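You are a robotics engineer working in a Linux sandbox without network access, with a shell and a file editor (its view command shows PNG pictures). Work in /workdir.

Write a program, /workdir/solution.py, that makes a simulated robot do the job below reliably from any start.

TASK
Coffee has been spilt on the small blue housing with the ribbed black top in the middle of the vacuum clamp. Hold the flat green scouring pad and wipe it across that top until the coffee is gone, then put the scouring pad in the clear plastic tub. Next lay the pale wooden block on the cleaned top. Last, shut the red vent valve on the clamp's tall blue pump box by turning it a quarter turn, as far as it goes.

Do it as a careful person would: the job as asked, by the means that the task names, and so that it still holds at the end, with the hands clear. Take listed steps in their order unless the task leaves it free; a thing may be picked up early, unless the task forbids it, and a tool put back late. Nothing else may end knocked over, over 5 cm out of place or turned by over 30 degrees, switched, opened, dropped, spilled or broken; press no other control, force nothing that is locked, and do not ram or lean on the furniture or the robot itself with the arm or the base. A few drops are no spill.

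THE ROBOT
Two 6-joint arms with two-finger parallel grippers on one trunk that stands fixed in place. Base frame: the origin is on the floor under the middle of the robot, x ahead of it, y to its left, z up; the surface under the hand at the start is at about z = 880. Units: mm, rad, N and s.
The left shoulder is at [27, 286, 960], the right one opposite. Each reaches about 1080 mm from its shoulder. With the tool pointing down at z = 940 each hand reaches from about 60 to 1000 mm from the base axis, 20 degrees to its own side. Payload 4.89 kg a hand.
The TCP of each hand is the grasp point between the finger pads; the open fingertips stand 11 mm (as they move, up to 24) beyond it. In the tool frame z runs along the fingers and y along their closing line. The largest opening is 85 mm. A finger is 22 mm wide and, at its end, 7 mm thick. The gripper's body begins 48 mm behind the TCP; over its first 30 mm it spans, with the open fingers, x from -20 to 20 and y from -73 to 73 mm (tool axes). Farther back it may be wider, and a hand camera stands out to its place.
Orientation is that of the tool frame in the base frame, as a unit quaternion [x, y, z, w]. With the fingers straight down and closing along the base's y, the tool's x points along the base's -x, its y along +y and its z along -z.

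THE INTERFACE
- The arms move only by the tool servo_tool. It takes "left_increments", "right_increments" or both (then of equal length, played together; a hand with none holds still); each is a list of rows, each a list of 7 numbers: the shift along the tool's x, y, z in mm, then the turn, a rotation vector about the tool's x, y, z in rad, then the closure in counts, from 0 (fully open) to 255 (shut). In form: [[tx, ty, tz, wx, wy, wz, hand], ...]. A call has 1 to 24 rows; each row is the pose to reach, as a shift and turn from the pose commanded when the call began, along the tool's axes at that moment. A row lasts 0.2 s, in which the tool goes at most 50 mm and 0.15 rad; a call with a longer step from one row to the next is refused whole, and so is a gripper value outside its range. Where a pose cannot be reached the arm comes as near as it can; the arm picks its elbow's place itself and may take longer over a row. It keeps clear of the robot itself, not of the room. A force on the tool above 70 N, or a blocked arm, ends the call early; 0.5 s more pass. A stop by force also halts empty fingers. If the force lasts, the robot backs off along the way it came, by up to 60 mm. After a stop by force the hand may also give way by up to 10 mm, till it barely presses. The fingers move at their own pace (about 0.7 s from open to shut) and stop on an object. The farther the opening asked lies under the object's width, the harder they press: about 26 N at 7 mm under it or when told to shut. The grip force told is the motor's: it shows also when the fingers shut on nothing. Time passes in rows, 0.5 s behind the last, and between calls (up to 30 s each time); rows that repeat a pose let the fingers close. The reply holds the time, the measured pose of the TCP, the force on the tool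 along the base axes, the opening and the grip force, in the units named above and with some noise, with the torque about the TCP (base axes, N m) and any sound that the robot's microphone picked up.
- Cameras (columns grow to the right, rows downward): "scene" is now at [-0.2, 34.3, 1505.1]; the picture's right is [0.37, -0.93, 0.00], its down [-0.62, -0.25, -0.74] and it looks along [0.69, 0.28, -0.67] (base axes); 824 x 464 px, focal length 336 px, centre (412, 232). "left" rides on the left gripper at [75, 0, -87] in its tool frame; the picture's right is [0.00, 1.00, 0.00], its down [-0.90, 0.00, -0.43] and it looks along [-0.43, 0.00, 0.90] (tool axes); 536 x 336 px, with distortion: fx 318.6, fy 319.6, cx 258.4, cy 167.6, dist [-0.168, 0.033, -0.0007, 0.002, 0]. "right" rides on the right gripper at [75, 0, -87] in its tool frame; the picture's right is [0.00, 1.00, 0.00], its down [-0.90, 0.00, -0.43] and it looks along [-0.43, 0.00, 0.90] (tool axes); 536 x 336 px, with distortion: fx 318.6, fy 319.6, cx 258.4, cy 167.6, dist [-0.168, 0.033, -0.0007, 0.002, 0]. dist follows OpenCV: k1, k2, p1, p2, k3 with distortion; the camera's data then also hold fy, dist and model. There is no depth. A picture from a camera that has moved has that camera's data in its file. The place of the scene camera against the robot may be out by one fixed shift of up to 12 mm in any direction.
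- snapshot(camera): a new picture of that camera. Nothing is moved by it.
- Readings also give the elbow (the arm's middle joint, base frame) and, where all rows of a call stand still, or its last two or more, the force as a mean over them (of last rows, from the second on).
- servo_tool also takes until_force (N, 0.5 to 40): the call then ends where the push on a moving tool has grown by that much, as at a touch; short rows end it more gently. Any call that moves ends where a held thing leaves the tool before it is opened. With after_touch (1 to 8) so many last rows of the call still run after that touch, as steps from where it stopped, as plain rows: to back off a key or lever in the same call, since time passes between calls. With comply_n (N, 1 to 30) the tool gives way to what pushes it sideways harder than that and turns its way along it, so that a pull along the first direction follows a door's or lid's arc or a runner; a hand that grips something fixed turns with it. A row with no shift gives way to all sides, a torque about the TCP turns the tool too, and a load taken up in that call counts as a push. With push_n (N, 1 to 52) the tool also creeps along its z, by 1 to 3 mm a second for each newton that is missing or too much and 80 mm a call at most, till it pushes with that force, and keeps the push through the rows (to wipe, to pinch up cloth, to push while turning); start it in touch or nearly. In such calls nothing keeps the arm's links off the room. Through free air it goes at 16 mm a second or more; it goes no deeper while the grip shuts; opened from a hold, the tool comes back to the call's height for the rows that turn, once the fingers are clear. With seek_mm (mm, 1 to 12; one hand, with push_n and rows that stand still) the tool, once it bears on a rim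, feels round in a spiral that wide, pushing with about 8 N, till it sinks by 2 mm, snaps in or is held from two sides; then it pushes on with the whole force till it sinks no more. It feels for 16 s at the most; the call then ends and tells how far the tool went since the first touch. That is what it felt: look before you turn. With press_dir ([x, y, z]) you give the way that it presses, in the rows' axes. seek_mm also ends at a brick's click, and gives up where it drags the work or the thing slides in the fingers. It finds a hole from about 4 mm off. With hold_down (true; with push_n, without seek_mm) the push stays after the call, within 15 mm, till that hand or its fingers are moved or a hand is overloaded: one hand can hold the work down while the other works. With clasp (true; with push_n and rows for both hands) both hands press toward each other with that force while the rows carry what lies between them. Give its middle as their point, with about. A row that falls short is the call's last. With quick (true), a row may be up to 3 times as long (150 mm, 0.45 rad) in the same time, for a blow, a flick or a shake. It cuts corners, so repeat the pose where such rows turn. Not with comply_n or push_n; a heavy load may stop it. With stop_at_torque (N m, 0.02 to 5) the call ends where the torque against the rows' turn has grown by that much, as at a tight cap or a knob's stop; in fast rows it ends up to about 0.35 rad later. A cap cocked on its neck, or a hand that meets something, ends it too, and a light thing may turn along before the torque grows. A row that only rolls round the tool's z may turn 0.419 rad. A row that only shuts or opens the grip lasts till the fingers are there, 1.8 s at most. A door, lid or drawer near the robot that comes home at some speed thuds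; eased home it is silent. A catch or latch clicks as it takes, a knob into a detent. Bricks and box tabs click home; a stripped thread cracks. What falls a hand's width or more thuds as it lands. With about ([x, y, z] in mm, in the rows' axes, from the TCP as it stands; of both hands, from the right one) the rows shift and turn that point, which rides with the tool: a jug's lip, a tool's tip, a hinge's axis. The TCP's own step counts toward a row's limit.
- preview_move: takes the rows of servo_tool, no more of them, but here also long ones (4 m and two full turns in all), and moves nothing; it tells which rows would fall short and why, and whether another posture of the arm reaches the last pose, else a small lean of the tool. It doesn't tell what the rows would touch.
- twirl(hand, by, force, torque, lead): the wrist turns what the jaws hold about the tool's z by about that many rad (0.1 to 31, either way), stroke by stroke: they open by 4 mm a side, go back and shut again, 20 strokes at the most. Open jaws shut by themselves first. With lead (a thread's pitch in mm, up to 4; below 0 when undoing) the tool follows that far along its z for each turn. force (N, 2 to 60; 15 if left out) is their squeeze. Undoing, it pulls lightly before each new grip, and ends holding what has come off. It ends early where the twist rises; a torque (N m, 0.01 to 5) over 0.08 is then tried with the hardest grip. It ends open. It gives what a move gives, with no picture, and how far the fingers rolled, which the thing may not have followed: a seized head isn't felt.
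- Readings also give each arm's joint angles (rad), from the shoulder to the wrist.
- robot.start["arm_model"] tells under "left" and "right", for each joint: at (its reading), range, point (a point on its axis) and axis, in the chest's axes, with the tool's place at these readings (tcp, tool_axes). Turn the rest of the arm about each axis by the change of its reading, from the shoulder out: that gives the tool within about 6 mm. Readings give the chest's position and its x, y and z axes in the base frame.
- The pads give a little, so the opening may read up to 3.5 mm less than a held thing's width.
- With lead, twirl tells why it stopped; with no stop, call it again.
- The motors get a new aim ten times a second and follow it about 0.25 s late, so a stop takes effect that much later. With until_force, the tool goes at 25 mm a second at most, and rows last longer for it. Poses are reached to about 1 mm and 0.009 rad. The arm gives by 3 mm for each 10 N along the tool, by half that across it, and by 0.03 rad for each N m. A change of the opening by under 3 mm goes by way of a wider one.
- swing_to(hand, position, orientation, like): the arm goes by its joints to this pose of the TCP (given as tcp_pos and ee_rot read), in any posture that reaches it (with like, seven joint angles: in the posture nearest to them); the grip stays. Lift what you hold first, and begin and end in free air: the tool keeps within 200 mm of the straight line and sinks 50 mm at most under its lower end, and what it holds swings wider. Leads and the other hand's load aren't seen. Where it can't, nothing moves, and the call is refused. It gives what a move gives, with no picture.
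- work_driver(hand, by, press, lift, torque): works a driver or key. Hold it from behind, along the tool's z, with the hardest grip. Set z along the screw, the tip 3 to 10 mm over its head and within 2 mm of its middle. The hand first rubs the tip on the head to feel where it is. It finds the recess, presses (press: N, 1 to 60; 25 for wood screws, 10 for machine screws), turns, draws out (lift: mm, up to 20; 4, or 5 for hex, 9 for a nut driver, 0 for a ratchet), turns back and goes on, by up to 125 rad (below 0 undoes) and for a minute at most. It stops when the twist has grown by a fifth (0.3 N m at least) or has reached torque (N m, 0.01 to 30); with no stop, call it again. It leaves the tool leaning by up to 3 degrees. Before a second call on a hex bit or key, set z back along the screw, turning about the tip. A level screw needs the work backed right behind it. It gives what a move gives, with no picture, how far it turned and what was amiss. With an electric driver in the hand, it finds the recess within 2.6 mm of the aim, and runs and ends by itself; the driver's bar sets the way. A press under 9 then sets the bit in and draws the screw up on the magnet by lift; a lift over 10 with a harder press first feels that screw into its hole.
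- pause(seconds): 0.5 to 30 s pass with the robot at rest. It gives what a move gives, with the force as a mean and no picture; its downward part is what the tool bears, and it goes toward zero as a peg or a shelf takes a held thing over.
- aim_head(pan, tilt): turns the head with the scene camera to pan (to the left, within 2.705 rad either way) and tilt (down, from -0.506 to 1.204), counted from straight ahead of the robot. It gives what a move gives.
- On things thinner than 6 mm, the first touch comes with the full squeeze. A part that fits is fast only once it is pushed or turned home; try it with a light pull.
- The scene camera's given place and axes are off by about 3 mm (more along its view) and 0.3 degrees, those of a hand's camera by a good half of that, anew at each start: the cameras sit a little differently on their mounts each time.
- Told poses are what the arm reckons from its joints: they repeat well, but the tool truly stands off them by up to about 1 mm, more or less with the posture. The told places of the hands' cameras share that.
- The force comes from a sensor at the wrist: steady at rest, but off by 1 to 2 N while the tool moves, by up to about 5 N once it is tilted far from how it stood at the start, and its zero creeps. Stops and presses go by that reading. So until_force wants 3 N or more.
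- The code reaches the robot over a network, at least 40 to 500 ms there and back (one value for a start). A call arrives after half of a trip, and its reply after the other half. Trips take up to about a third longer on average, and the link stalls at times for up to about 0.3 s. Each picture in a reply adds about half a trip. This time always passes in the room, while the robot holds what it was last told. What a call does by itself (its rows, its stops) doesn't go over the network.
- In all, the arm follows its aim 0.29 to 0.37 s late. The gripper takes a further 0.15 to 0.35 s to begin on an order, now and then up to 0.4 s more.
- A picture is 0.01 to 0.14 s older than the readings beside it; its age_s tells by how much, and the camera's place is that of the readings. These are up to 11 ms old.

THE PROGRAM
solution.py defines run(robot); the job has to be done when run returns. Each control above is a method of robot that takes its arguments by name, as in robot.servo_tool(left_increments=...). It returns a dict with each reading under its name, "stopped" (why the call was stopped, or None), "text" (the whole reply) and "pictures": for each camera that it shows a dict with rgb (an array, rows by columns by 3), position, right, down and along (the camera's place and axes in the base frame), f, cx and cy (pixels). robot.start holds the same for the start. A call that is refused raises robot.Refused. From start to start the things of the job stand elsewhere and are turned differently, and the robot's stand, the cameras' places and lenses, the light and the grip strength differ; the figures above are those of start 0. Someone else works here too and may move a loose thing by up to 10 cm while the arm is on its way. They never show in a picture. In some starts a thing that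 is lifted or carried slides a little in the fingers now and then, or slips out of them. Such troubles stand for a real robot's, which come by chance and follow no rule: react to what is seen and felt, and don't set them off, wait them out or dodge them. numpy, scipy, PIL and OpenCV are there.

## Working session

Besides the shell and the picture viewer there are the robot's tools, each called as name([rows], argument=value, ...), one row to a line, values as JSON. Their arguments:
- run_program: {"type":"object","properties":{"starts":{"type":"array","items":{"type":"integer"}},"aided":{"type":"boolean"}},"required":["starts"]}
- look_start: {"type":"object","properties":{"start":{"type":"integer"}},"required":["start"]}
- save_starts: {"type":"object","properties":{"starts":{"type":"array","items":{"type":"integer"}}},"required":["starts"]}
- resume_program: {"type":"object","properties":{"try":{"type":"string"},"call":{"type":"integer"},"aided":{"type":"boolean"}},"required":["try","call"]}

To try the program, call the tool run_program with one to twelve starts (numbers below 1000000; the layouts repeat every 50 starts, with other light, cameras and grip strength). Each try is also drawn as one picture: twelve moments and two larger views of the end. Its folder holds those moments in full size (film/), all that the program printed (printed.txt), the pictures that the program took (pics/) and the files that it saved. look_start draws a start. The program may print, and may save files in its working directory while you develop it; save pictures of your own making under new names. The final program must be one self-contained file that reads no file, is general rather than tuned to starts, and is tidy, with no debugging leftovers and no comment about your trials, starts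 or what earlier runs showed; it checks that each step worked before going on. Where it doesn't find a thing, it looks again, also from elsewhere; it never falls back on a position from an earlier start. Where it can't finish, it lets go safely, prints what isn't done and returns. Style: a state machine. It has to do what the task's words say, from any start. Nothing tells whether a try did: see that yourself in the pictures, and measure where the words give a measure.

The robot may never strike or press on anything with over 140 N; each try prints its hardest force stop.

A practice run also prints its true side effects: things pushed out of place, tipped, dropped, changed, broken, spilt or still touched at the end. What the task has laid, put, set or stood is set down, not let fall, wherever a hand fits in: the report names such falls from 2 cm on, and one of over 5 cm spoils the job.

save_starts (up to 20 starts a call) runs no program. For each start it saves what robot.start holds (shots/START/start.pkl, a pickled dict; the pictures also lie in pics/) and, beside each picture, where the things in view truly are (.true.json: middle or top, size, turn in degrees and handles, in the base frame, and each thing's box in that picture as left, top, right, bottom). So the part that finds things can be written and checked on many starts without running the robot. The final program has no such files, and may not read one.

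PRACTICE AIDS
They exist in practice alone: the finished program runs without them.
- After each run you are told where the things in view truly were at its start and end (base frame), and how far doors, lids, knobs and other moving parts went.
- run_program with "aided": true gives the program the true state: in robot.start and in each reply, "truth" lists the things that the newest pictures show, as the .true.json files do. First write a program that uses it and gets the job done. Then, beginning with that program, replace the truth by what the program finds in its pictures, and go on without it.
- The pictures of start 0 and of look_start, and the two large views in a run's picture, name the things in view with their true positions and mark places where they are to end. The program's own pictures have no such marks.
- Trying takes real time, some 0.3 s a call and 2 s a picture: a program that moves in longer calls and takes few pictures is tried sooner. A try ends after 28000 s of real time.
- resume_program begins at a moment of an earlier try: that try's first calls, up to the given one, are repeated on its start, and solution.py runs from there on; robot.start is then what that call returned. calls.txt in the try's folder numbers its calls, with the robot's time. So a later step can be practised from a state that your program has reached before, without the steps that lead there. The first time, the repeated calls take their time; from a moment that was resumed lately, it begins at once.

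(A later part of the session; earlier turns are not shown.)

```bash
cd /workdir && cat src/a_head.py src/b_vision.py
```

```text
"""Wipe the vacuum clamp's top, put the pad in the tub, lay the block on the top, shut the vent valve.

The pad is too wide and too flat to be taken from above, so the left hand slides it until it
overhangs the bench's front edge and takes it there. Lengths are in mm, in the base frame.
"""
from collections import Counter
from contextlib import suppress
from dataclasses import dataclass
from typing import Callable

import cv2
import numpy as np
from scipy import ndimage
from scipy.spatial.transform import Rotation

BENCH_Z = 880.0
UP = np.array([0.0, 0.0, 1.0])


# ---------------------------------------------------------------- geometry

def unit(v):
    return v / np.linalg.norm(v)


def level(azimuth):
    return np.array([np.cos(azimuth), np.sin(azimuth), 0.0])


def azimuth_of(v):
    return float(np.arctan2(v[1], v[0]))


def wrap(angle, period=2 * np.pi):
    return (angle + period / 2) % period - period / 2


def turn(axis, angle):
    return Rotation.from_rotvec(axis * angle).as_matrix()


def at_height(point, z):
    return np.array([point[0], point[1], z], float)


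@dataclass
class Pose:
    """A frame: its origin, and its axes as columns."""
    p: np.ndarray
    R: np.ndarray

    def __matmul__(self, other):
        return Pose(self.at(other.p), self.R @ other.R)

    def at(self, local):
        return np.asarray(local, float) @ self.R.T + self.p

    def local(self, points):
        return (np.asarray(points, float) - self.p) @ self.R

    def inverse(self):
        return Pose(-self.p @ self.R, self.R.T)

    def shifted(self, by):
        return Pose(self.p + by, self.R)

    def spun(self, angle):
        return Pose(self.p, self.R @ turn(UP, angle))

    @property
    def yaw(self):
        return azimuth_of(self.R[:, 0])


def flat(point, yaw=0.0):
    return Pose(np.asarray(point, float), turn(UP, yaw))


def lattice(xs, ys):
    """Points of the plane z = 0, indexed [x, y]."""
    x, y = np.meshgrid(xs, ys, indexing='ij')
    return np.stack([x, y, np.zeros_like(x)], -1).astype(float)


def box_corners(half, height):
    """The corners of a box, from the middle of its top."""
    return [[sx * half[0], sy * half[1], z] for sx in (-1, 1) for sy in (-1, 1) for z in (0, -height)]


# ---------------------------------------------------------------- vision

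class View:
    """A picture with its camera. `opening` tells where a hand's own fingers hide it."""

    def __init__(self, picture, opening=None):
        self.rgb = np.array(picture['rgb'], np.float32)
        self.origin = np.asarray(picture['position'], float)
        self.axes = np.array([picture['right'], picture['down'], picture['along']], float)
        self.focal = np.array([picture['f'], picture.get('fy', picture['f'])], float)
        self.centre = np.array([picture['cx'], picture['cy']], float)
        self.dist = np.asarray(picture.get('dist', np.zeros(5)), float)
        if opening is not None:
            rows, cols = np.indices(self.rgb.shape[:2])
            aside, below = np.abs(cols - self.centre[0]), rows - 188 - 0.2 * opening
            fingers = (below > 0) & (aside > 1.25 * opening - 8) & (aside < 1.25 * opening + 34 + 1.3 * below)
            held_pad = (opening < PAD.height) & (aside < 16)
            self.rgb[fingers | held_pad] = np.nan

    def colours(self, points):
        """The colour seen at each point of a 2-D array of points; NaN where it is out of sight."""
        x, y, depth = np.moveaxis((points - self.origin) @ self.axes.T, -1, 0)
        x, y = x / np.maximum(depth, 1.0), y / np.maximum(depth, 1.0)
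        k1, k2, p1, p2, k3 = self.dist
        r2 = x * x + y * y
        radial = 1 + r2 * (k1 + r2 * (k2 + r2 * k3))
        u = (x * radial + 2 * p1 * x * y + p2 * (r2 + 2 * x * x)) * self.focal[0] + self.centre[0]
        v = (y * radial + 2 * p2 * x * y + p1 * (r2 + 2 * y * y)) * self.focal[1] + self.centre[1]
        height, width = self.rgb.shape[:2]
        seen = (depth > 1) & (u >= 0) & (u <= width - 1) & (v >= 0) & (v <= height - 1)
        u, v = (np.where(seen, a, 0).astype(np.float32) for a in (u, v))
        colours = cv2.remap(self.rgb, u, v, cv2.INTER_LINEAR)
        colours[~seen] = np.nan
        return colours

    def pixel_size(self, point):
        return float((point - self.origin) @ self.axes[2] / self.focal[0])


def excess(rgb, channel):
    """How far one channel stands out over both others, as a share of the brightness."""
    return (rgb[..., channel] - np.delete(rgb, channel, -1).max(-1)) / (rgb.sum(-1) + 30)


def redness(rgb):
    return excess(rgb, 0) - np.abs(rgb[..., 1] - rgb[..., 2]) / (rgb.sum(-1) + 30)


def greenness(rgb):
    return excess(rgb, 1)


def blueness(rgb):
    return excess(rgb, 2)


def brightness(rgb):
    return np.log(rgb.mean(-1) + 20)


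def warmth(rgb):
    return np.log((rgb[..., 0] + 10) / (rgb[..., 2] + 10))


def looks_green(inside, around):
    return np.mean(greenness(inside) > 0.08) > 0.75


def looks_white(inside, around):
    return (np.percentile(warmth(inside), 60) < np.percentile(warmth(around), 70) - 0.12
            and np.median(blueness(inside)) < 0.05
            and np.median(brightness(inside)) > np.median(brightness(around)) - 0.15)


def looks_wooden(inside, around):
    dark, light = np.percentile(brightness(inside), [4, 96])
    return (light - dark < 0.45 and np.median(greenness(inside)) < 0.06
            and np.median(warmth(inside)) > max(0.05, np.median(warmth(around)) - 0.18))


def looks_dark(inside, around):
    return np.percentile(inside[:, 2], 25) < 0.8 * np.median(around[:, 2])


def looks_blue(inside, around):
    return np.percentile(warmth(inside), 80) < -0.12


@dataclass(frozen=True)
class Shape:
    """A box-like thing. Its pose is the middle of its top face, with x along its length."""
    name: str
    half: tuple         # half length and half width of the top
    height: float
    corner: float       # length at each corner that is no straight edge
    cue: Callable       # a measure of colour that falls by 1 or more across the outline
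    plausible: Callable
    foot: tuple = None  # half sizes at the bottom, where the sides look like the top
    stands_on: float = BENCH_Z

    @property
    def top(self):
        return self.stands_on + self.height


PAD = Shape('pad', (75, 50), 9, 6, lambda c: np.clip(greenness(c), 0.02, 0.2) / 0.1, looks_green, (75, 50))
TUB = Shape('tub', (80, 60), 50, 22, lambda c: (brightness(c) - 2 * warmth(c)) / 0.3, looks_white, (68, 50))
BLOCK = Shape('block', (76, 30), 36, 4, lambda c: brightness(c) / 0.08, looks_wooden)
POD = Shape('ribbed top', (68.5, 68.5), 10, 6, lambda c: -np.log(c[..., 2] + 20) / 0.3, looks_dark, (68.5, 68.5), BENCH_Z + 75)
STRIP = Shape('control strip', (34, 111), 20, 8, lambda c: -warmth(c) / 0.15, looks_blue, (34, 111), BENCH_Z + 10)

STRIP_FROM_POD = np.array([-165.0, 0.0, STRIP.top - POD.top])
SIDES = [(0, 1), (1, 1), (0, -1), (1, -1)]      # (axis, sign) of each side's outward normal


def rough_places(view, shape, plane, span, count=6, cell=3.0):
    """Poses in the plane, within `span` of its origin, where the cue falls across all four sides."""
    rim = int(np.hypot(*shape.half) / cell) + 2
    nx, ny = (int(s / cell) for s in span)
    grid = lattice(np.arange(-nx - rim, nx + rim + 1) * cell, np.arange(-ny - rim, ny + rim + 1) * cell)
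    cue = cv2.GaussianBlur(shape.cue(view.colours(plane.at(grid))), (5, 5), 1.0)
    slope = np.nan_to_num(np.stack(np.gradient(cue), -1)) * 3
    yaws = np.radians(np.arange(0, 180, 5))
    scores = []
    for yaw in yaws:
        axes = turn(UP, yaw)[:2, :2].T.astype(np.float32)
        rise = [np.tanh(slope @ axis) for axis in axes]
        sides = []
        for axis, sign in SIDES:
            length = shape.half[1 - axis] - shape.corner
            spots = [axes[axis] * sign * shape.half[axis] + axes[1 - axis] * s for s in np.linspace(-length, length, 8)]
            cells = np.rint(np.array(spots) / cell).astype(int) + rim
            sides.append(sum(rise[axis][i:i + 2 * nx + 1, j:j + 2 * ny + 1] for i, j in cells) * (-sign / 8))
        scores.append(sum(sides) / 4 + 0.5 * np.min(sides, 0))
    best, which = np.max(scores, 0), np.argmax(scores, 0)
    places = []
    while len(places) < count and best.max() > 0.25:
        i, j = np.unravel_index(best.argmax(), best.shape)
        places.append(plane @ flat([(i - nx) * cell, (j - ny) * cell, 0], yaws[which[i, j]]))
        best[max(i - 3, 0):i + 4, max(j - 3, 0):j + 4] = 0
    return places


def outline_offsets(view, shape, pose, width, pieces=10):
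    """For pieces of the outline: their response to (dx, dy, dyaw), and the offset and strength of the edge there."""
    eye, pixel = pose.local(view.origin), view.pixel_size(pose.p)
    step = pixel / 3
    across = np.arange(-width - 2 * pixel, width + 2 * pixel, step)
    responses, offsets, strengths = [], [], []
    for axis, sign in SIDES:
        normal, tangent = np.eye(3)[axis] * sign, np.eye(3)[1 - axis]
        half, depth = shape.half, 0.0
        if shape.foot and (eye @ normal - half[axis]) * shape.height > (half[axis] - shape.foot[axis]) * eye[2]:
            half, depth = shape.foot, shape.height
        along = np.linspace(-1, 1, pieces * 6) * (half[1 - axis] - shape.corner)
        spots = normal * half[axis] + tangent * along[:, None] - UP * depth
        cue = shape.cue(view.colours(pose.at(spots[:, None] + normal * across[:, None])))
        fall = -ndimage.gaussian_filter1d(cue.reshape(pieces, 6, -1).mean(1), 2.5, order=1, mode='nearest') * 10
        strengths.append(fall.max(1))
        offsets.append(across[np.nan_to_num(fall).argmax(1)])
        lever = np.cross(spots.reshape(pieces, 6, 3).mean(1), normal)[:, 2]
        responses.append(np.column_stack([np.tile(normal[:2], (pieces, 1)), lever]))
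    return np.concatenate(responses), np.concatenate(offsets), np.concatenate(strengths)


def fit_outline(view, shape, pose):
    """Settles a rough pose onto the picture's edges. Returns it with the share of the outline that fits."""
    pixel = view.pixel_size(pose.p)
    for width in (8.0, 5.0, 3.0):
        responses, offsets, strengths = outline_offsets(view, shape, pose, width)
        trust = np.clip(np.nan_to_num(strengths), 0, 1)
        model = np.column_stack([responses, np.ones(len(offsets))])
        change = np.zeros(4)
        for spread in (4.0, 2.0, 1.0, 1.0):
            weighted = model.T * trust / (1 + ((offsets - model @ change) / (spread * max(pixel, 1))) ** 2)
            change = np.linalg.solve(weighted @ model + np.diag([0.05, 0.05, 100, 1]), weighted @ offsets)
        pose = pose @ flat([change[0], change[1], 0], change[2])
    fitting = (np.abs(offsets - model @ change) < 0.5 + 0.7 * pixel) * np.clip(2 * trust, 0, 1)
    if abs(change[3]) > 1.5 + 1.5 * pixel:
        return pose, 0.0
    return pose, fitting.sum() / max(np.isfinite(strengths).sum(), 0.8 * len(fitting))


def right_colours(view, shape, pose):
    grid = lattice(np.arange(-shape.half[0] - 30, shape.half[0] + 31, 4), np.arange(-shape.half[1] - 30, shape.half[1] + 31, 4))
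    colours = view.colours(pose.at(grid))
    beyond = (np.abs(grid[..., :2]) - shape.half).max(-1)
    seen = np.isfinite(colours[..., 0])
    inside, around = colours[seen & (beyond < -6)], colours[seen & (beyond > 10)]
    return len(inside) > 0.6 * np.sum(beyond < -6) and len(around) > 50 and shape.plausible(inside, around)


def locate(view, shape, plane, span=(130, 130), least=0.65, accept=lambda pose: True):
    """The pose of the shape whose top lies in the plane, or None."""
    fits = [fit_outline(view, shape, place) for place in rough_places(view, shape, plane, span)]
    for pose, share in sorted(fits, key=lambda fit: -fit[1]):
        if share >= least and right_colours(view, shape, pose) and accept(pose):
            return pose
    return None


def clamp_behind(view, strip):
    """Whether the black top and the blue pump box show where they belong behind the control strip."""
    pod = strip.p - STRIP_FROM_POD
    top = view.colours(pod + lattice(np.arange(-60, 61, 10), np.arange(-60, 61, 10)))
    black = (top.max(-1) < 0.55 * view.colours(strip.p[None, None]).max()) & (np.abs(warmth(top)) < 0.3)
    pump = warmth(view.colours(pod + np.array([[[255, 25, 85], [255, 55, 85]]])))
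    return abs(wrap(strip.yaw, np.pi)) < 0.2 and black.mean() > 0.1 and not np.all(pump > -0.15)


def bench_edge(view, nearest, farthest):
    """The x between these two where the wooden top ends toward the robot, or None."""
    xs = np.arange(nearest, farthest, 0.5)
    colours = view.colours(lattice(xs, view.origin[1] + np.arange(-200, 200, 4)) + UP * BENCH_Z)
    rise = ndimage.gaussian_filter1d(np.maximum(colours[..., 0] - colours[..., 2], 0), 2.5, axis=0, order=1, mode='nearest')
    seen = np.isfinite(rise).sum(1)
    strength = np.nansum(np.clip(rise, -6, 6), 1) / np.maximum(seen, 25)
    best = int(strength.argmax())
    return float(xs[best]) if strength[best] > 0.8 and 0 < best < len(xs) - 1 else None


def pad_lies_at(view, pad):
    """Whether the picture is green inside this outline of the pad and nowhere around it."""
    grid = lattice(np.arange(-111, 112, 3), np.arange(-87, 88, 3))
    green = greenness(view.colours(pad.at(grid)))
    beyond = (np.abs(grid[..., :2]) - PAD.half).max(-1)
    inside, around = green[beyond < -4], green[beyond > 12]
    return np.sum(inside < 0.06) + np.sum(around > 0.1) <= 0.06 * np.isfinite(inside).sum()


def green_patch(view, plane):
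    """The points of the plane, in its own axes and 3 mm apart, that look green."""
    grid = lattice(np.arange(-180, 181, 3), np.arange(-150, 151, 3))
    return grid[greenness(view.colours(plane.at(grid))) > 0.1]


def coffee_area(view, pod):
    """The brown area on the ribbed top, in square mm."""
    grid = lattice(np.arange(-62, 63), np.arange(-62, 63))
    tint = warmth(cv2.GaussianBlur(view.colours(pod.at(grid)), (5, 5), 1.2))
    return int(ndimage.binary_opening(tint > np.nanpercentile(tint, 20) + 0.25, np.ones((3, 3))).sum())


def locate_valve(view, guess):
    """The red knob seen from above: its axis, with x along its bar. None if it isn't there."""
    steps = np.arange(-50, 50.1, 0.5)
    grid = lattice(steps, steps) + guess
    colours = np.nan_to_num(view.colours(grid))
    parts, count = ndimage.label(ndimage.binary_closing(redness(colours) > 0.11, np.ones((9, 9))))
    if not count:
        return None
    knob = ndimage.binary_fill_holes(parts == 1 + np.bincount(parts.ravel())[1:].argmax())
    depth = ndimage.distance_transform_edt(knob) * 0.5
    if not 10 < depth.max() < 20:
        return None
    centre = grid[depth > depth.max() - 1].mean(0)
    face = np.linalg.norm(grid - centre, axis=-1) < depth.max() - 3.5
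    dx, dy = np.gradient(cv2.GaussianBlur(colours.mean(-1), (0, 0), 1.5))
    return flat(centre, np.angle(np.sum((dy - 1j * dx)[face] ** 2)) / 2)
```

```bash
cd /workdir && cat src/c_arm.py src/d_plan.py
```

```text
# ---------------------------------------------------------------- arms

WRIST_BEHIND_TCP = 242.0
WRIST_LINK = 100.0
WRIST_OFFSET = 130.0        # of the wrist from the plane of the arm
MAX_STRETCH = 808.0         # from the shoulder to the forearm's end
MAX_ROLL = 2.93
MAST = np.array([-78.0, 0.0, 0.0])
CAMERA = np.array([75.0, 0.0, -87.0])
CAMERA_LEAN = np.radians(18)
LOOK_HEIGHT = 240.0
HAND_POINTS = np.array([[sx * x + shift, sy * y, z] for sx in (-1, 1) for sy in (-1, 1) for x, shift, y, z in
                        [(11, 0, 30, 22), (20, 0, 73, -48), (20, 80, 28, -62), (55, 0, 55, -200)]], float)


class Setback(Exception):
    """A step didn't go as planned."""


class Dropped(Setback):
    """What the hand held has left it."""


def fingertip(opening):
    """How far the fingertips stand beyond the TCP."""
    return float(np.interp(opening, [0, 20, 40, 52, 60, 70, 80, 85], [24, 23.8, 22.5, 20.8, 19, 16.5, 13, 11]))


def fingers_down(yaw, lean=0.0):
    """The tool's axes with the camera on the side opposite to `yaw`, the fingers leaning toward the camera."""
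    return turn(UP, yaw) @ np.diag([-1.0, 1.0, -1.0]) @ turn(np.eye(3)[1], lean)


def rotation_near(R, previous):
    """The rotation vector of R, carried on past half a turn where `previous` leads that way."""
    short = Rotation.from_matrix(R).as_rotvec()
    long = short * (1 - 2 * np.pi / max(np.linalg.norm(short), 1e-9))
    return min(short, long, key=lambda rotation: np.linalg.norm(rotation - previous))


def subdivide(start, poses, step, turn_step):
    rows = []
    for goal in poses:
        rotation = Rotation.from_matrix(start.R.T @ goal.R).as_rotvec()
        count = int(max(np.linalg.norm(goal.p - start.p) / step, np.linalg.norm(rotation) / turn_step)) + 1
        rows += [Pose(start.p + (goal.p - start.p) * k / count, start.R @ turn(rotation, k / count))
                 for k in range(1, count + 1)]
        start = goal
    return rows


class Cell:
    """The link to the robot, its newest readings, and what stands high on the bench."""

    def __init__(self, robot):
        self.robot = robot
        self.readings = dict(robot.start)
        self.pod = None

    def call(self, control, **arguments):
        try:
            reply = getattr(self.robot, control)(**arguments)
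        except self.robot.Refused as refusal:
            raise Setback(f'{control} was refused: {refusal}') from refusal
        self.readings.update(reply)
        return reply

    def headroom(self, points, margin, lowest=0.0):
        """How far the points stay above the clamp's housing and pump box, and above `lowest` elsewhere."""
        tops = np.full(len(points), lowest)
        x, y, _ = np.abs(self.pod.local(points)).T
        tops[np.maximum(x, y) < 70 + margin] = max(self.pod.p[2], lowest)
        x, y, _ = np.abs(self.pod.local(points) - [270, 0, 0]).T
        tops[(x < 55 + margin) & (y < 95 + margin)] = self.pod.p[2] + 110
        return float((points[:, 2] - tops).min())

    def lift_for_travel(self, points):
        if self.pod is None:
            return max(BENCH_Z + 250 - points[:, 2].min(), 0.0)
        return max(45 - self.headroom(points, 20, TUB.top - 15), 0.0)


class Arm:
    def __init__(self, cell, name):
        self.cell, self.name = cell, name
        self.side = 1 if name == 'left' else -1
        self.base = np.add(cell.readings['chest position'], cell.readings['arm_model'][name]['point'][0])
        self.opening = 85.0
        self.load = None                    # corners of the held thing, in the tool's axes
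        self.camera_error = np.zeros(3)     # in the tool's axes

    def reading(self, name):
        return np.asarray(self.cell.readings[f'{self.name}_{name}'], float)

    @property
    def pose(self):
        return Pose(self.reading('tcp_pos'), Rotation.from_quat(self.reading('ee_rot')).as_matrix())

    @property
    def points(self):
        return HAND_POINTS if self.load is None else np.vstack([HAND_POINTS, self.load])

    def grips(self, least, most):
        return least <= self.reading('grip_width') <= most and self.reading('finger_force') > 3

    # Where the arm can go

    def posture(self, p, z):
        """For a TCP and finger direction: the wrist from the base, the arm plane's normal, the wrist link."""
        wrist = p - WRIST_BEHIND_TCP * z - self.base
        heading = azimuth_of(wrist) + self.side * np.arcsin(min(WRIST_OFFSET / np.hypot(*wrist[:2]), 1.0))
        normal = level(heading + np.pi / 2)
        return wrist, normal, unit(np.cross(z, normal))

    def roll(self, pose):
        """The last joint's angle."""
        link = self.posture(pose.p, pose.R[:, 2])[2]
        return float(np.arctan2(-link @ pose.R[:, 1], -link @ pose.R[:, 0]))

    def strain(self, pose):
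        """Small for a comfortable pose, infinite for one that the arm can't take."""
        wrist, normal, link = self.posture(pose.p, pose.R[:, 2])
        stretch = np.linalg.norm(np.cross(wrist - WRIST_LINK * link, normal))
        other_shoulder = self.base * [1, -0.68, 1]
        roll = abs(self.roll(pose))
        slack = np.array([MAX_STRETCH - stretch,
                          np.hypot(*wrist[:2]) - np.interp(wrist[2], [70, 180, 300], [280, 215, 195]),
                          np.hypot(*(wrist + self.base - MAST)[:2]) - 88,
                          np.hypot(*(wrist + self.base - other_shoulder)[:2]) - 190,
                          (MAX_ROLL - roll) * 100])
        if slack.min() < 0 or (self.cell.pod and self.cell.headroom(pose.at(HAND_POINTS[1::4]), 0) < -25):
            return np.inf
        return float(np.exp(-slack / 25).sum() + 0.03 * roll ** 2)

    def effort(self, pose):
        return self.strain(pose) + 0.15 * abs(self.roll(pose) - self.roll(self.pose))

    def route(self, goal):
        """Poses that swing the wrist round the base to above the goal, high enough over everything."""
        start = self.pose
        ends = []
        for pose in (start, goal):
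            wrist = self.posture(pose.p, pose.R[:, 2])[0]
            ends.append([azimuth_of(wrist), np.hypot(*wrist[:2]), pose.p[2], self.roll(pose), *pose.R[:, 2]])
        poses = []
        for bearing, radius, height, roll, *z in np.linspace(*ends, 60):
            z = unit(np.array(z))
            p = at_height(self.base + level(bearing) * radius + WRIST_BEHIND_TCP * z, height)
            x = -turn(-z, roll) @ self.posture(p, z)[2]
            poses.append(Pose(p, np.column_stack([x, np.cross(z, x), z])))
        heights = np.array([pose.p[2] + self.cell.lift_for_travel(pose.at(self.points)) for pose in poses])
        heights = np.minimum(np.maximum.accumulate(heights), np.maximum.accumulate(heights[::-1])[::-1])
        route = []
        for pose, height in zip(poses, heights):
            pose = Pose(at_height(pose.p, height), pose.R)
            if len(route) > 1 and len(subdivide(route[-2], [pose], 34, 0.125)) == 1:
                route.pop()
            route.append(pose)
        return route

    def can_follow(self, poses):
        picks = np.unique(np.linspace(0, len(poses) - 1, 24).round().astype(int))
        rows = self.rows([poses[k] for k in picks], [self.opening] * len(picks))
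        return 'fall short' not in self.cell.call('preview_move', **rows)['text']

    def choose(self, plans, costs=None):
        """Index of the easiest plan (a pose to travel to, and poses that follow it) that the arm can carry out."""
        efforts = np.array([self.effort(plan[0]) + max(map(self.strain, plan)) for plan in plans])
        efforts += 0 if costs is None else costs
        for index in np.argsort(efforts)[:12]:
            if np.isfinite(efforts[index]) and self.can_follow(self.route(plans[index][0]) + plans[index]):
                return int(index)
        raise Setback(f'the {self.name} arm finds no way there')

    # Moving

    def rows(self, poses, openings):
        here, rows, rotation = self.pose.inverse(), [], np.zeros(3)
        for pose, opening in zip(poses, openings):
            step = here @ pose
            rotation = rotation_near(step.R, rotation)
            rows.append([*step.p, *rotation, (85 - opening) * 3])
        return {f'{self.name}_increments': np.array(rows).tolist()}

    def play(self, poses, openings, **options):
        """Runs one row a pose. Returns whether the force or torque asked for in `options` ended it."""
        for first in range(0, len(poses), 24):
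            part = slice(first, first + 24)
            stopped = self.cell.call('servo_tool', **self.rows(poses[part], openings[part]), **options)['stopped']
            self.opening = openings[part][-1]
            if self.load is not None and ('left the tool' in (stopped or '') or self.reading('grip_width') < 2):
                self.load = None
                raise Dropped(f'it slipped out of the {self.name} hand')
            if stopped and 'asked' in stopped:
                return True
            if stopped:
                raise Setback(stopped)
            if 'push_n' not in options and np.linalg.norm(self.pose.p - poses[part][-1].p) > 8:
                raise Setback(f'the {self.name} arm fell short')
        return False

    def move(self, *poses, step=34.0, turn_step=0.125, opening=None, **options):
        poses = subdivide(self.pose, poses, step, turn_step)
        return self.play(poses, [self.opening if opening is None else opening] * len(poses), **options)

    def shift(self, by, **options):
        return self.move(self.pose.shifted(by), **options)

    def travel(self, goal, opening=None):
        """Goes to the goal, or to a safe height above it."""
        self.move(*self.route(goal), opening=opening)

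    def feel_to(self, goal, force=5.0, step=5.0):
        """Moves slowly; returns whether something was touched on the way."""
        return self.move(goal, step=step, until_force=force)

    def set_jaws(self, opening):
        self.play([self.pose], [opening])

    # Looking

    def picture(self):
        picture = self.cell.call('snapshot', camera=self.name)['pictures'][self.name]
        view = View(picture, float(self.reading('grip_width')))
        view.origin = view.origin - self.pose.R @ self.camera_error
        return view

    def look_down(self, point, height=LOOK_HEIGHT, yaws=np.radians(np.arange(0, 360, 30))):
        """A picture from straight above the point."""
        turns = [fingers_down(yaw, CAMERA_LEAN) for yaw in yaws]
        plans = [[Pose(point + UP * height - R @ CAMERA, R)] for R in turns]
        self.travel(plans[self.choose(plans)][0], opening=85.0 if self.load is None else None)
        return self.picture()

    def calibrate(self, shape, first):
        """Measures what was just seen from the other side too: the difference is the error of the camera's mount."""
        before = self.pose.R
        opposite = azimuth_of(before[:, 0]) + np.radians([-50, -25, 0, 25, 50])
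        second = locate(self.look_down(first.p, yaws=opposite), shape, first, (30, 30))
        after = self.pose.R
        if second is None or np.linalg.norm(first.p - second.p) > 16:
            raise Setback(f'two views of the {shape.name} disagree')
        across = turn(np.eye(3)[1], -CAMERA_LEAN)[:, :2]
        error = across @ np.linalg.lstsq((before - after) @ across, first.p - second.p, rcond=None)[0]
        self.camera_error = self.camera_error + error
        return second.shifted(-after @ error)


# ---------------------------------------------------------------- planning for the pad

SCOOP_BITE = 26.0               # how far the lower finger reaches under the pad to lift it
FULL_BITE = 46.0                # how far the fingers reach over the pad to work with it
SCOOP = np.radians(35)          # the fingers' slant when they take the pad
SCOOP_OPENING = 60.0
PUSH_RADIUS = 224.0             # the least distance of a pushing hand from its arm's base
BALANCE = 14.0                  # how far the pad's middle stays behind the bench's edge


def gap(centres, yaw, half, box):
    """The distance from rectangles at these centres to a (pose, half sizes) box; below 0 where they overlap."""
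    pose, box_half = box
    own, other = turn(UP, yaw)[:2, :2], pose.R[:2, :2]
    axes = np.hstack([own, other])
    reach = np.abs(axes.T @ own) @ half + np.abs(axes.T @ other) @ box_half
    return (np.abs((centres - pose.p)[..., :2] @ axes) - reach).max(-1)


def clearance(centres, yaw, half, boxes):
    return np.min([gap(centres, yaw, half, box) for box in boxes], 0)


@dataclass
class Edge:
    """The pad as seen from one of its edges: `frame` has x from that edge across the pad."""
    frame: Pose
    depth: float    # half size across
    width: float    # half size along the edge

    def near_edge(self, raised, offset=0.0):
        """A point of the edge's underside, with the pad hinged up about its far edge."""
        span = 2 * self.depth
        return self.frame.at([self.depth - span * np.cos(raised), offset, span * np.sin(raised) - PAD.height])

    def hinged(self, raised):
        R = self.frame.R @ turn(np.eye(3)[1], raised)
        return Pose(self.near_edge(raised) + R @ [self.depth, 0, PAD.height], R)

    def scoop_pose(self, offset, raised, opening):
        """The slanted hand with its lower finger under the edge."""
        along, across, normal = self.hinged(SCOOP).R.T
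        p = self.near_edge(raised, offset) + along * (SCOOP_BITE - fingertip(opening)) + normal * opening / 2
        return Pose(p, np.column_stack([across, normal, along]))

    def scoop_entry(self, offset):
        """Poses before and under the overhanging edge."""
        under = self.scoop_pose(offset, 0.0, SCOOP_OPENING).shifted(-8 * UP)
        return [under.shifted(-40 * self.frame.R[:, 0]), under]

    def scoop_offset(self, edge_x, margin):
        """The place along the edge, nearest its middle, where the lower finger clears the bench; or None."""
        for offset in sorted(np.arange(14 - self.width, self.width - 13), key=abs):
            finger = [[back - self.depth, offset + side * half, 0]
                      for back, half in ((SCOOP_BITE * np.cos(SCOOP), 11), (-30, 19)) for side in (-1, 1)]
            if self.frame.at(finger)[:, 0].max() < edge_x - margin:
                return float(offset)
        return None


def edges_of(pad):
    return [Edge(pad.spun(k * np.pi / 2), PAD.half[k % 2], PAD.half[1 - k % 2]) for k in range(4)]


def scoop_options(arm, pad, edge_x, boxes, margin):
    """(cost, edge, offset) for each edge by which the pad can be taken where it lies."""
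    options = []
    for edge in edges_of(pad):
        offset = edge.scoop_offset(edge_x, margin) if abs(edge.frame.yaw) < 1.5 else None
        if offset is None:
            continue
        hand, camera = edge.frame.at([[-edge.depth - 55, offset, 0], [-edge.depth - 70, offset + 70, 0]])
        room = min(clearance(hand, edge.frame.yaw, (85, 20), boxes), clearance(camera, edge.frame.yaw, (50, 35), boxes))
        cost = max(map(arm.strain, edge.scoop_entry(offset))) + abs(offset) / 60
        if np.isfinite(cost) and room > margin:
            options.append((cost, edge, offset))
    return sorted(options, key=lambda option: option[0])


def push_opening(edge):
    return min(2 * edge.width - 32, 78.0)


def push_poses(edge, stand_off):
    """The two ways in which both fingertips can stand beside this edge."""
    p = at_height(edge.frame.at([-edge.depth - 11 - stand_off, 0, 0]), BENCH_Z + 2.5 + fingertip(push_opening(edge)))
    return [Pose(p, fingers_down(edge.frame.yaw + flip)) for flip in (0.0, np.pi)]


def finger_room(centres, edge, boxes):
    """How far the pushing fingers, which spread upward, stay from other things with the pad at these centres."""
    fingers = centres - edge.frame.R[:, 0] * (edge.depth + 12)
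    return np.min([gap(fingers, edge.frame.yaw, (12, push_opening(edge) / 2 + 7 + (box[0].p[2] - BENCH_Z) / 4), box)
                   for box in boxes], 0)


def plan_push(arm, pad, edge_x, boxes, barred_yaws, barred_ys, cell=6.0, longest=65, most=4):
    """The first of a few straight pushes that bring the pad to where it can be taken: (edge, shift of the pad).

    The cost of reaching such a place is worked backward over a grid of pad places, one push at a time.
    """
    xs = edge_x + BALANCE + cell * np.arange(max(pad.p[0] - edge_x + 120, 220) // cell)
    ys = pad.p[1] + cell * np.arange(-85, 55)
    places = lattice(xs, ys) + UP * PAD.top
    here = (int(np.abs(xs - pad.p[0]).argmin()), 85)
    places[here] = pad.p

    to_go = np.full(places.shape[:2], np.inf)
    for i, j in np.ndindex(4, len(ys)):
        if ys[j] < arm.base[1] + 120 and all(abs(ys[j] - y) > 25 for y in barred_ys):
            options = scoop_options(arm, Pose(places[i, j], pad.R), edge_x, boxes, 9.0)
            to_go[i, j] = 500 * options[0][0] - 15 * i if options else np.inf

    moves = []
    for edge in edges_of(pad):
        fingers = finger_room(places, edge, boxes)
        room = np.minimum(clearance(places, pad.yaw, PAD.half, boxes), fingers)
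        radius = np.linalg.norm((places - edge.frame.R[:, 0] * (edge.depth + 12) - arm.base)[..., :2], axis=-1)
        toll = cell * (1 + np.interp(room, [-20, -3, 3, 15], [300, 30, 4, 0])
                       + np.interp(radius, [PUSH_RADIUS - 10, PUSH_RADIUS, PUSH_RADIUS + 20], [300, 5, 0])
                       + np.interp(places[..., 0] - edge_x, [BALANCE, 40], [3, 0]))
        entry = np.where(fingers > 6, np.interp(fingers, [6, 22], [700, 250]), np.inf)
        if any(abs(wrap(edge.frame.yaw - yaw)) < 0.3 for yaw in barred_yaws):
            entry[here] = np.inf
        widest = np.arctan(17 / edge.depth)
        for slew in np.linspace(-widest, widest, 7):
            steps = np.rint(np.outer(np.arange(1, longest), level(edge.frame.yaw + slew)[:2])).astype(int)
            steady = np.abs(wrap(np.arctan2(steps[:, 1], steps[:, 0]) - edge.frame.yaw)) < widest + 0.04
            moves.append((edge, steps, steady, np.pad(toll * (1 + abs(slew)), longest, constant_values=np.inf), entry))

    first, least = None, np.inf
    for _ in range(most):
        after = np.pad(to_go, longest, constant_values=np.inf)
        for edge, steps, steady, toll, entry in moves:
            paid = entry.copy()
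            for (i, j), may_end in zip(steps, steady):
                there = np.s_[longest + i:longest + i + len(xs), longest + j:longest + j + len(ys)]
                paid += toll[there]
                if may_end:
                    total = paid + after[there]
                    np.minimum(to_go, total, out=to_go)
                    if total[here] < least:
                        first, least = (edge, places[here[0] + i, here[1] + j] - pad.p), total[here]
    if first is None:
        raise Setback("there is no way to slide the pad to the bench's edge")
    return first


def leaning_in(tub):
    """The pad is longer than the tub's floor: it lies with one end on the floor and the other on the rim."""
    R = tub.R @ turn(np.eye(3)[1], np.radians(21))
    foot = tub.at([47, 0, 4 - TUB.height])
    return Pose(foot + R @ [-PAD.half[0], 0, PAD.height], R)
```

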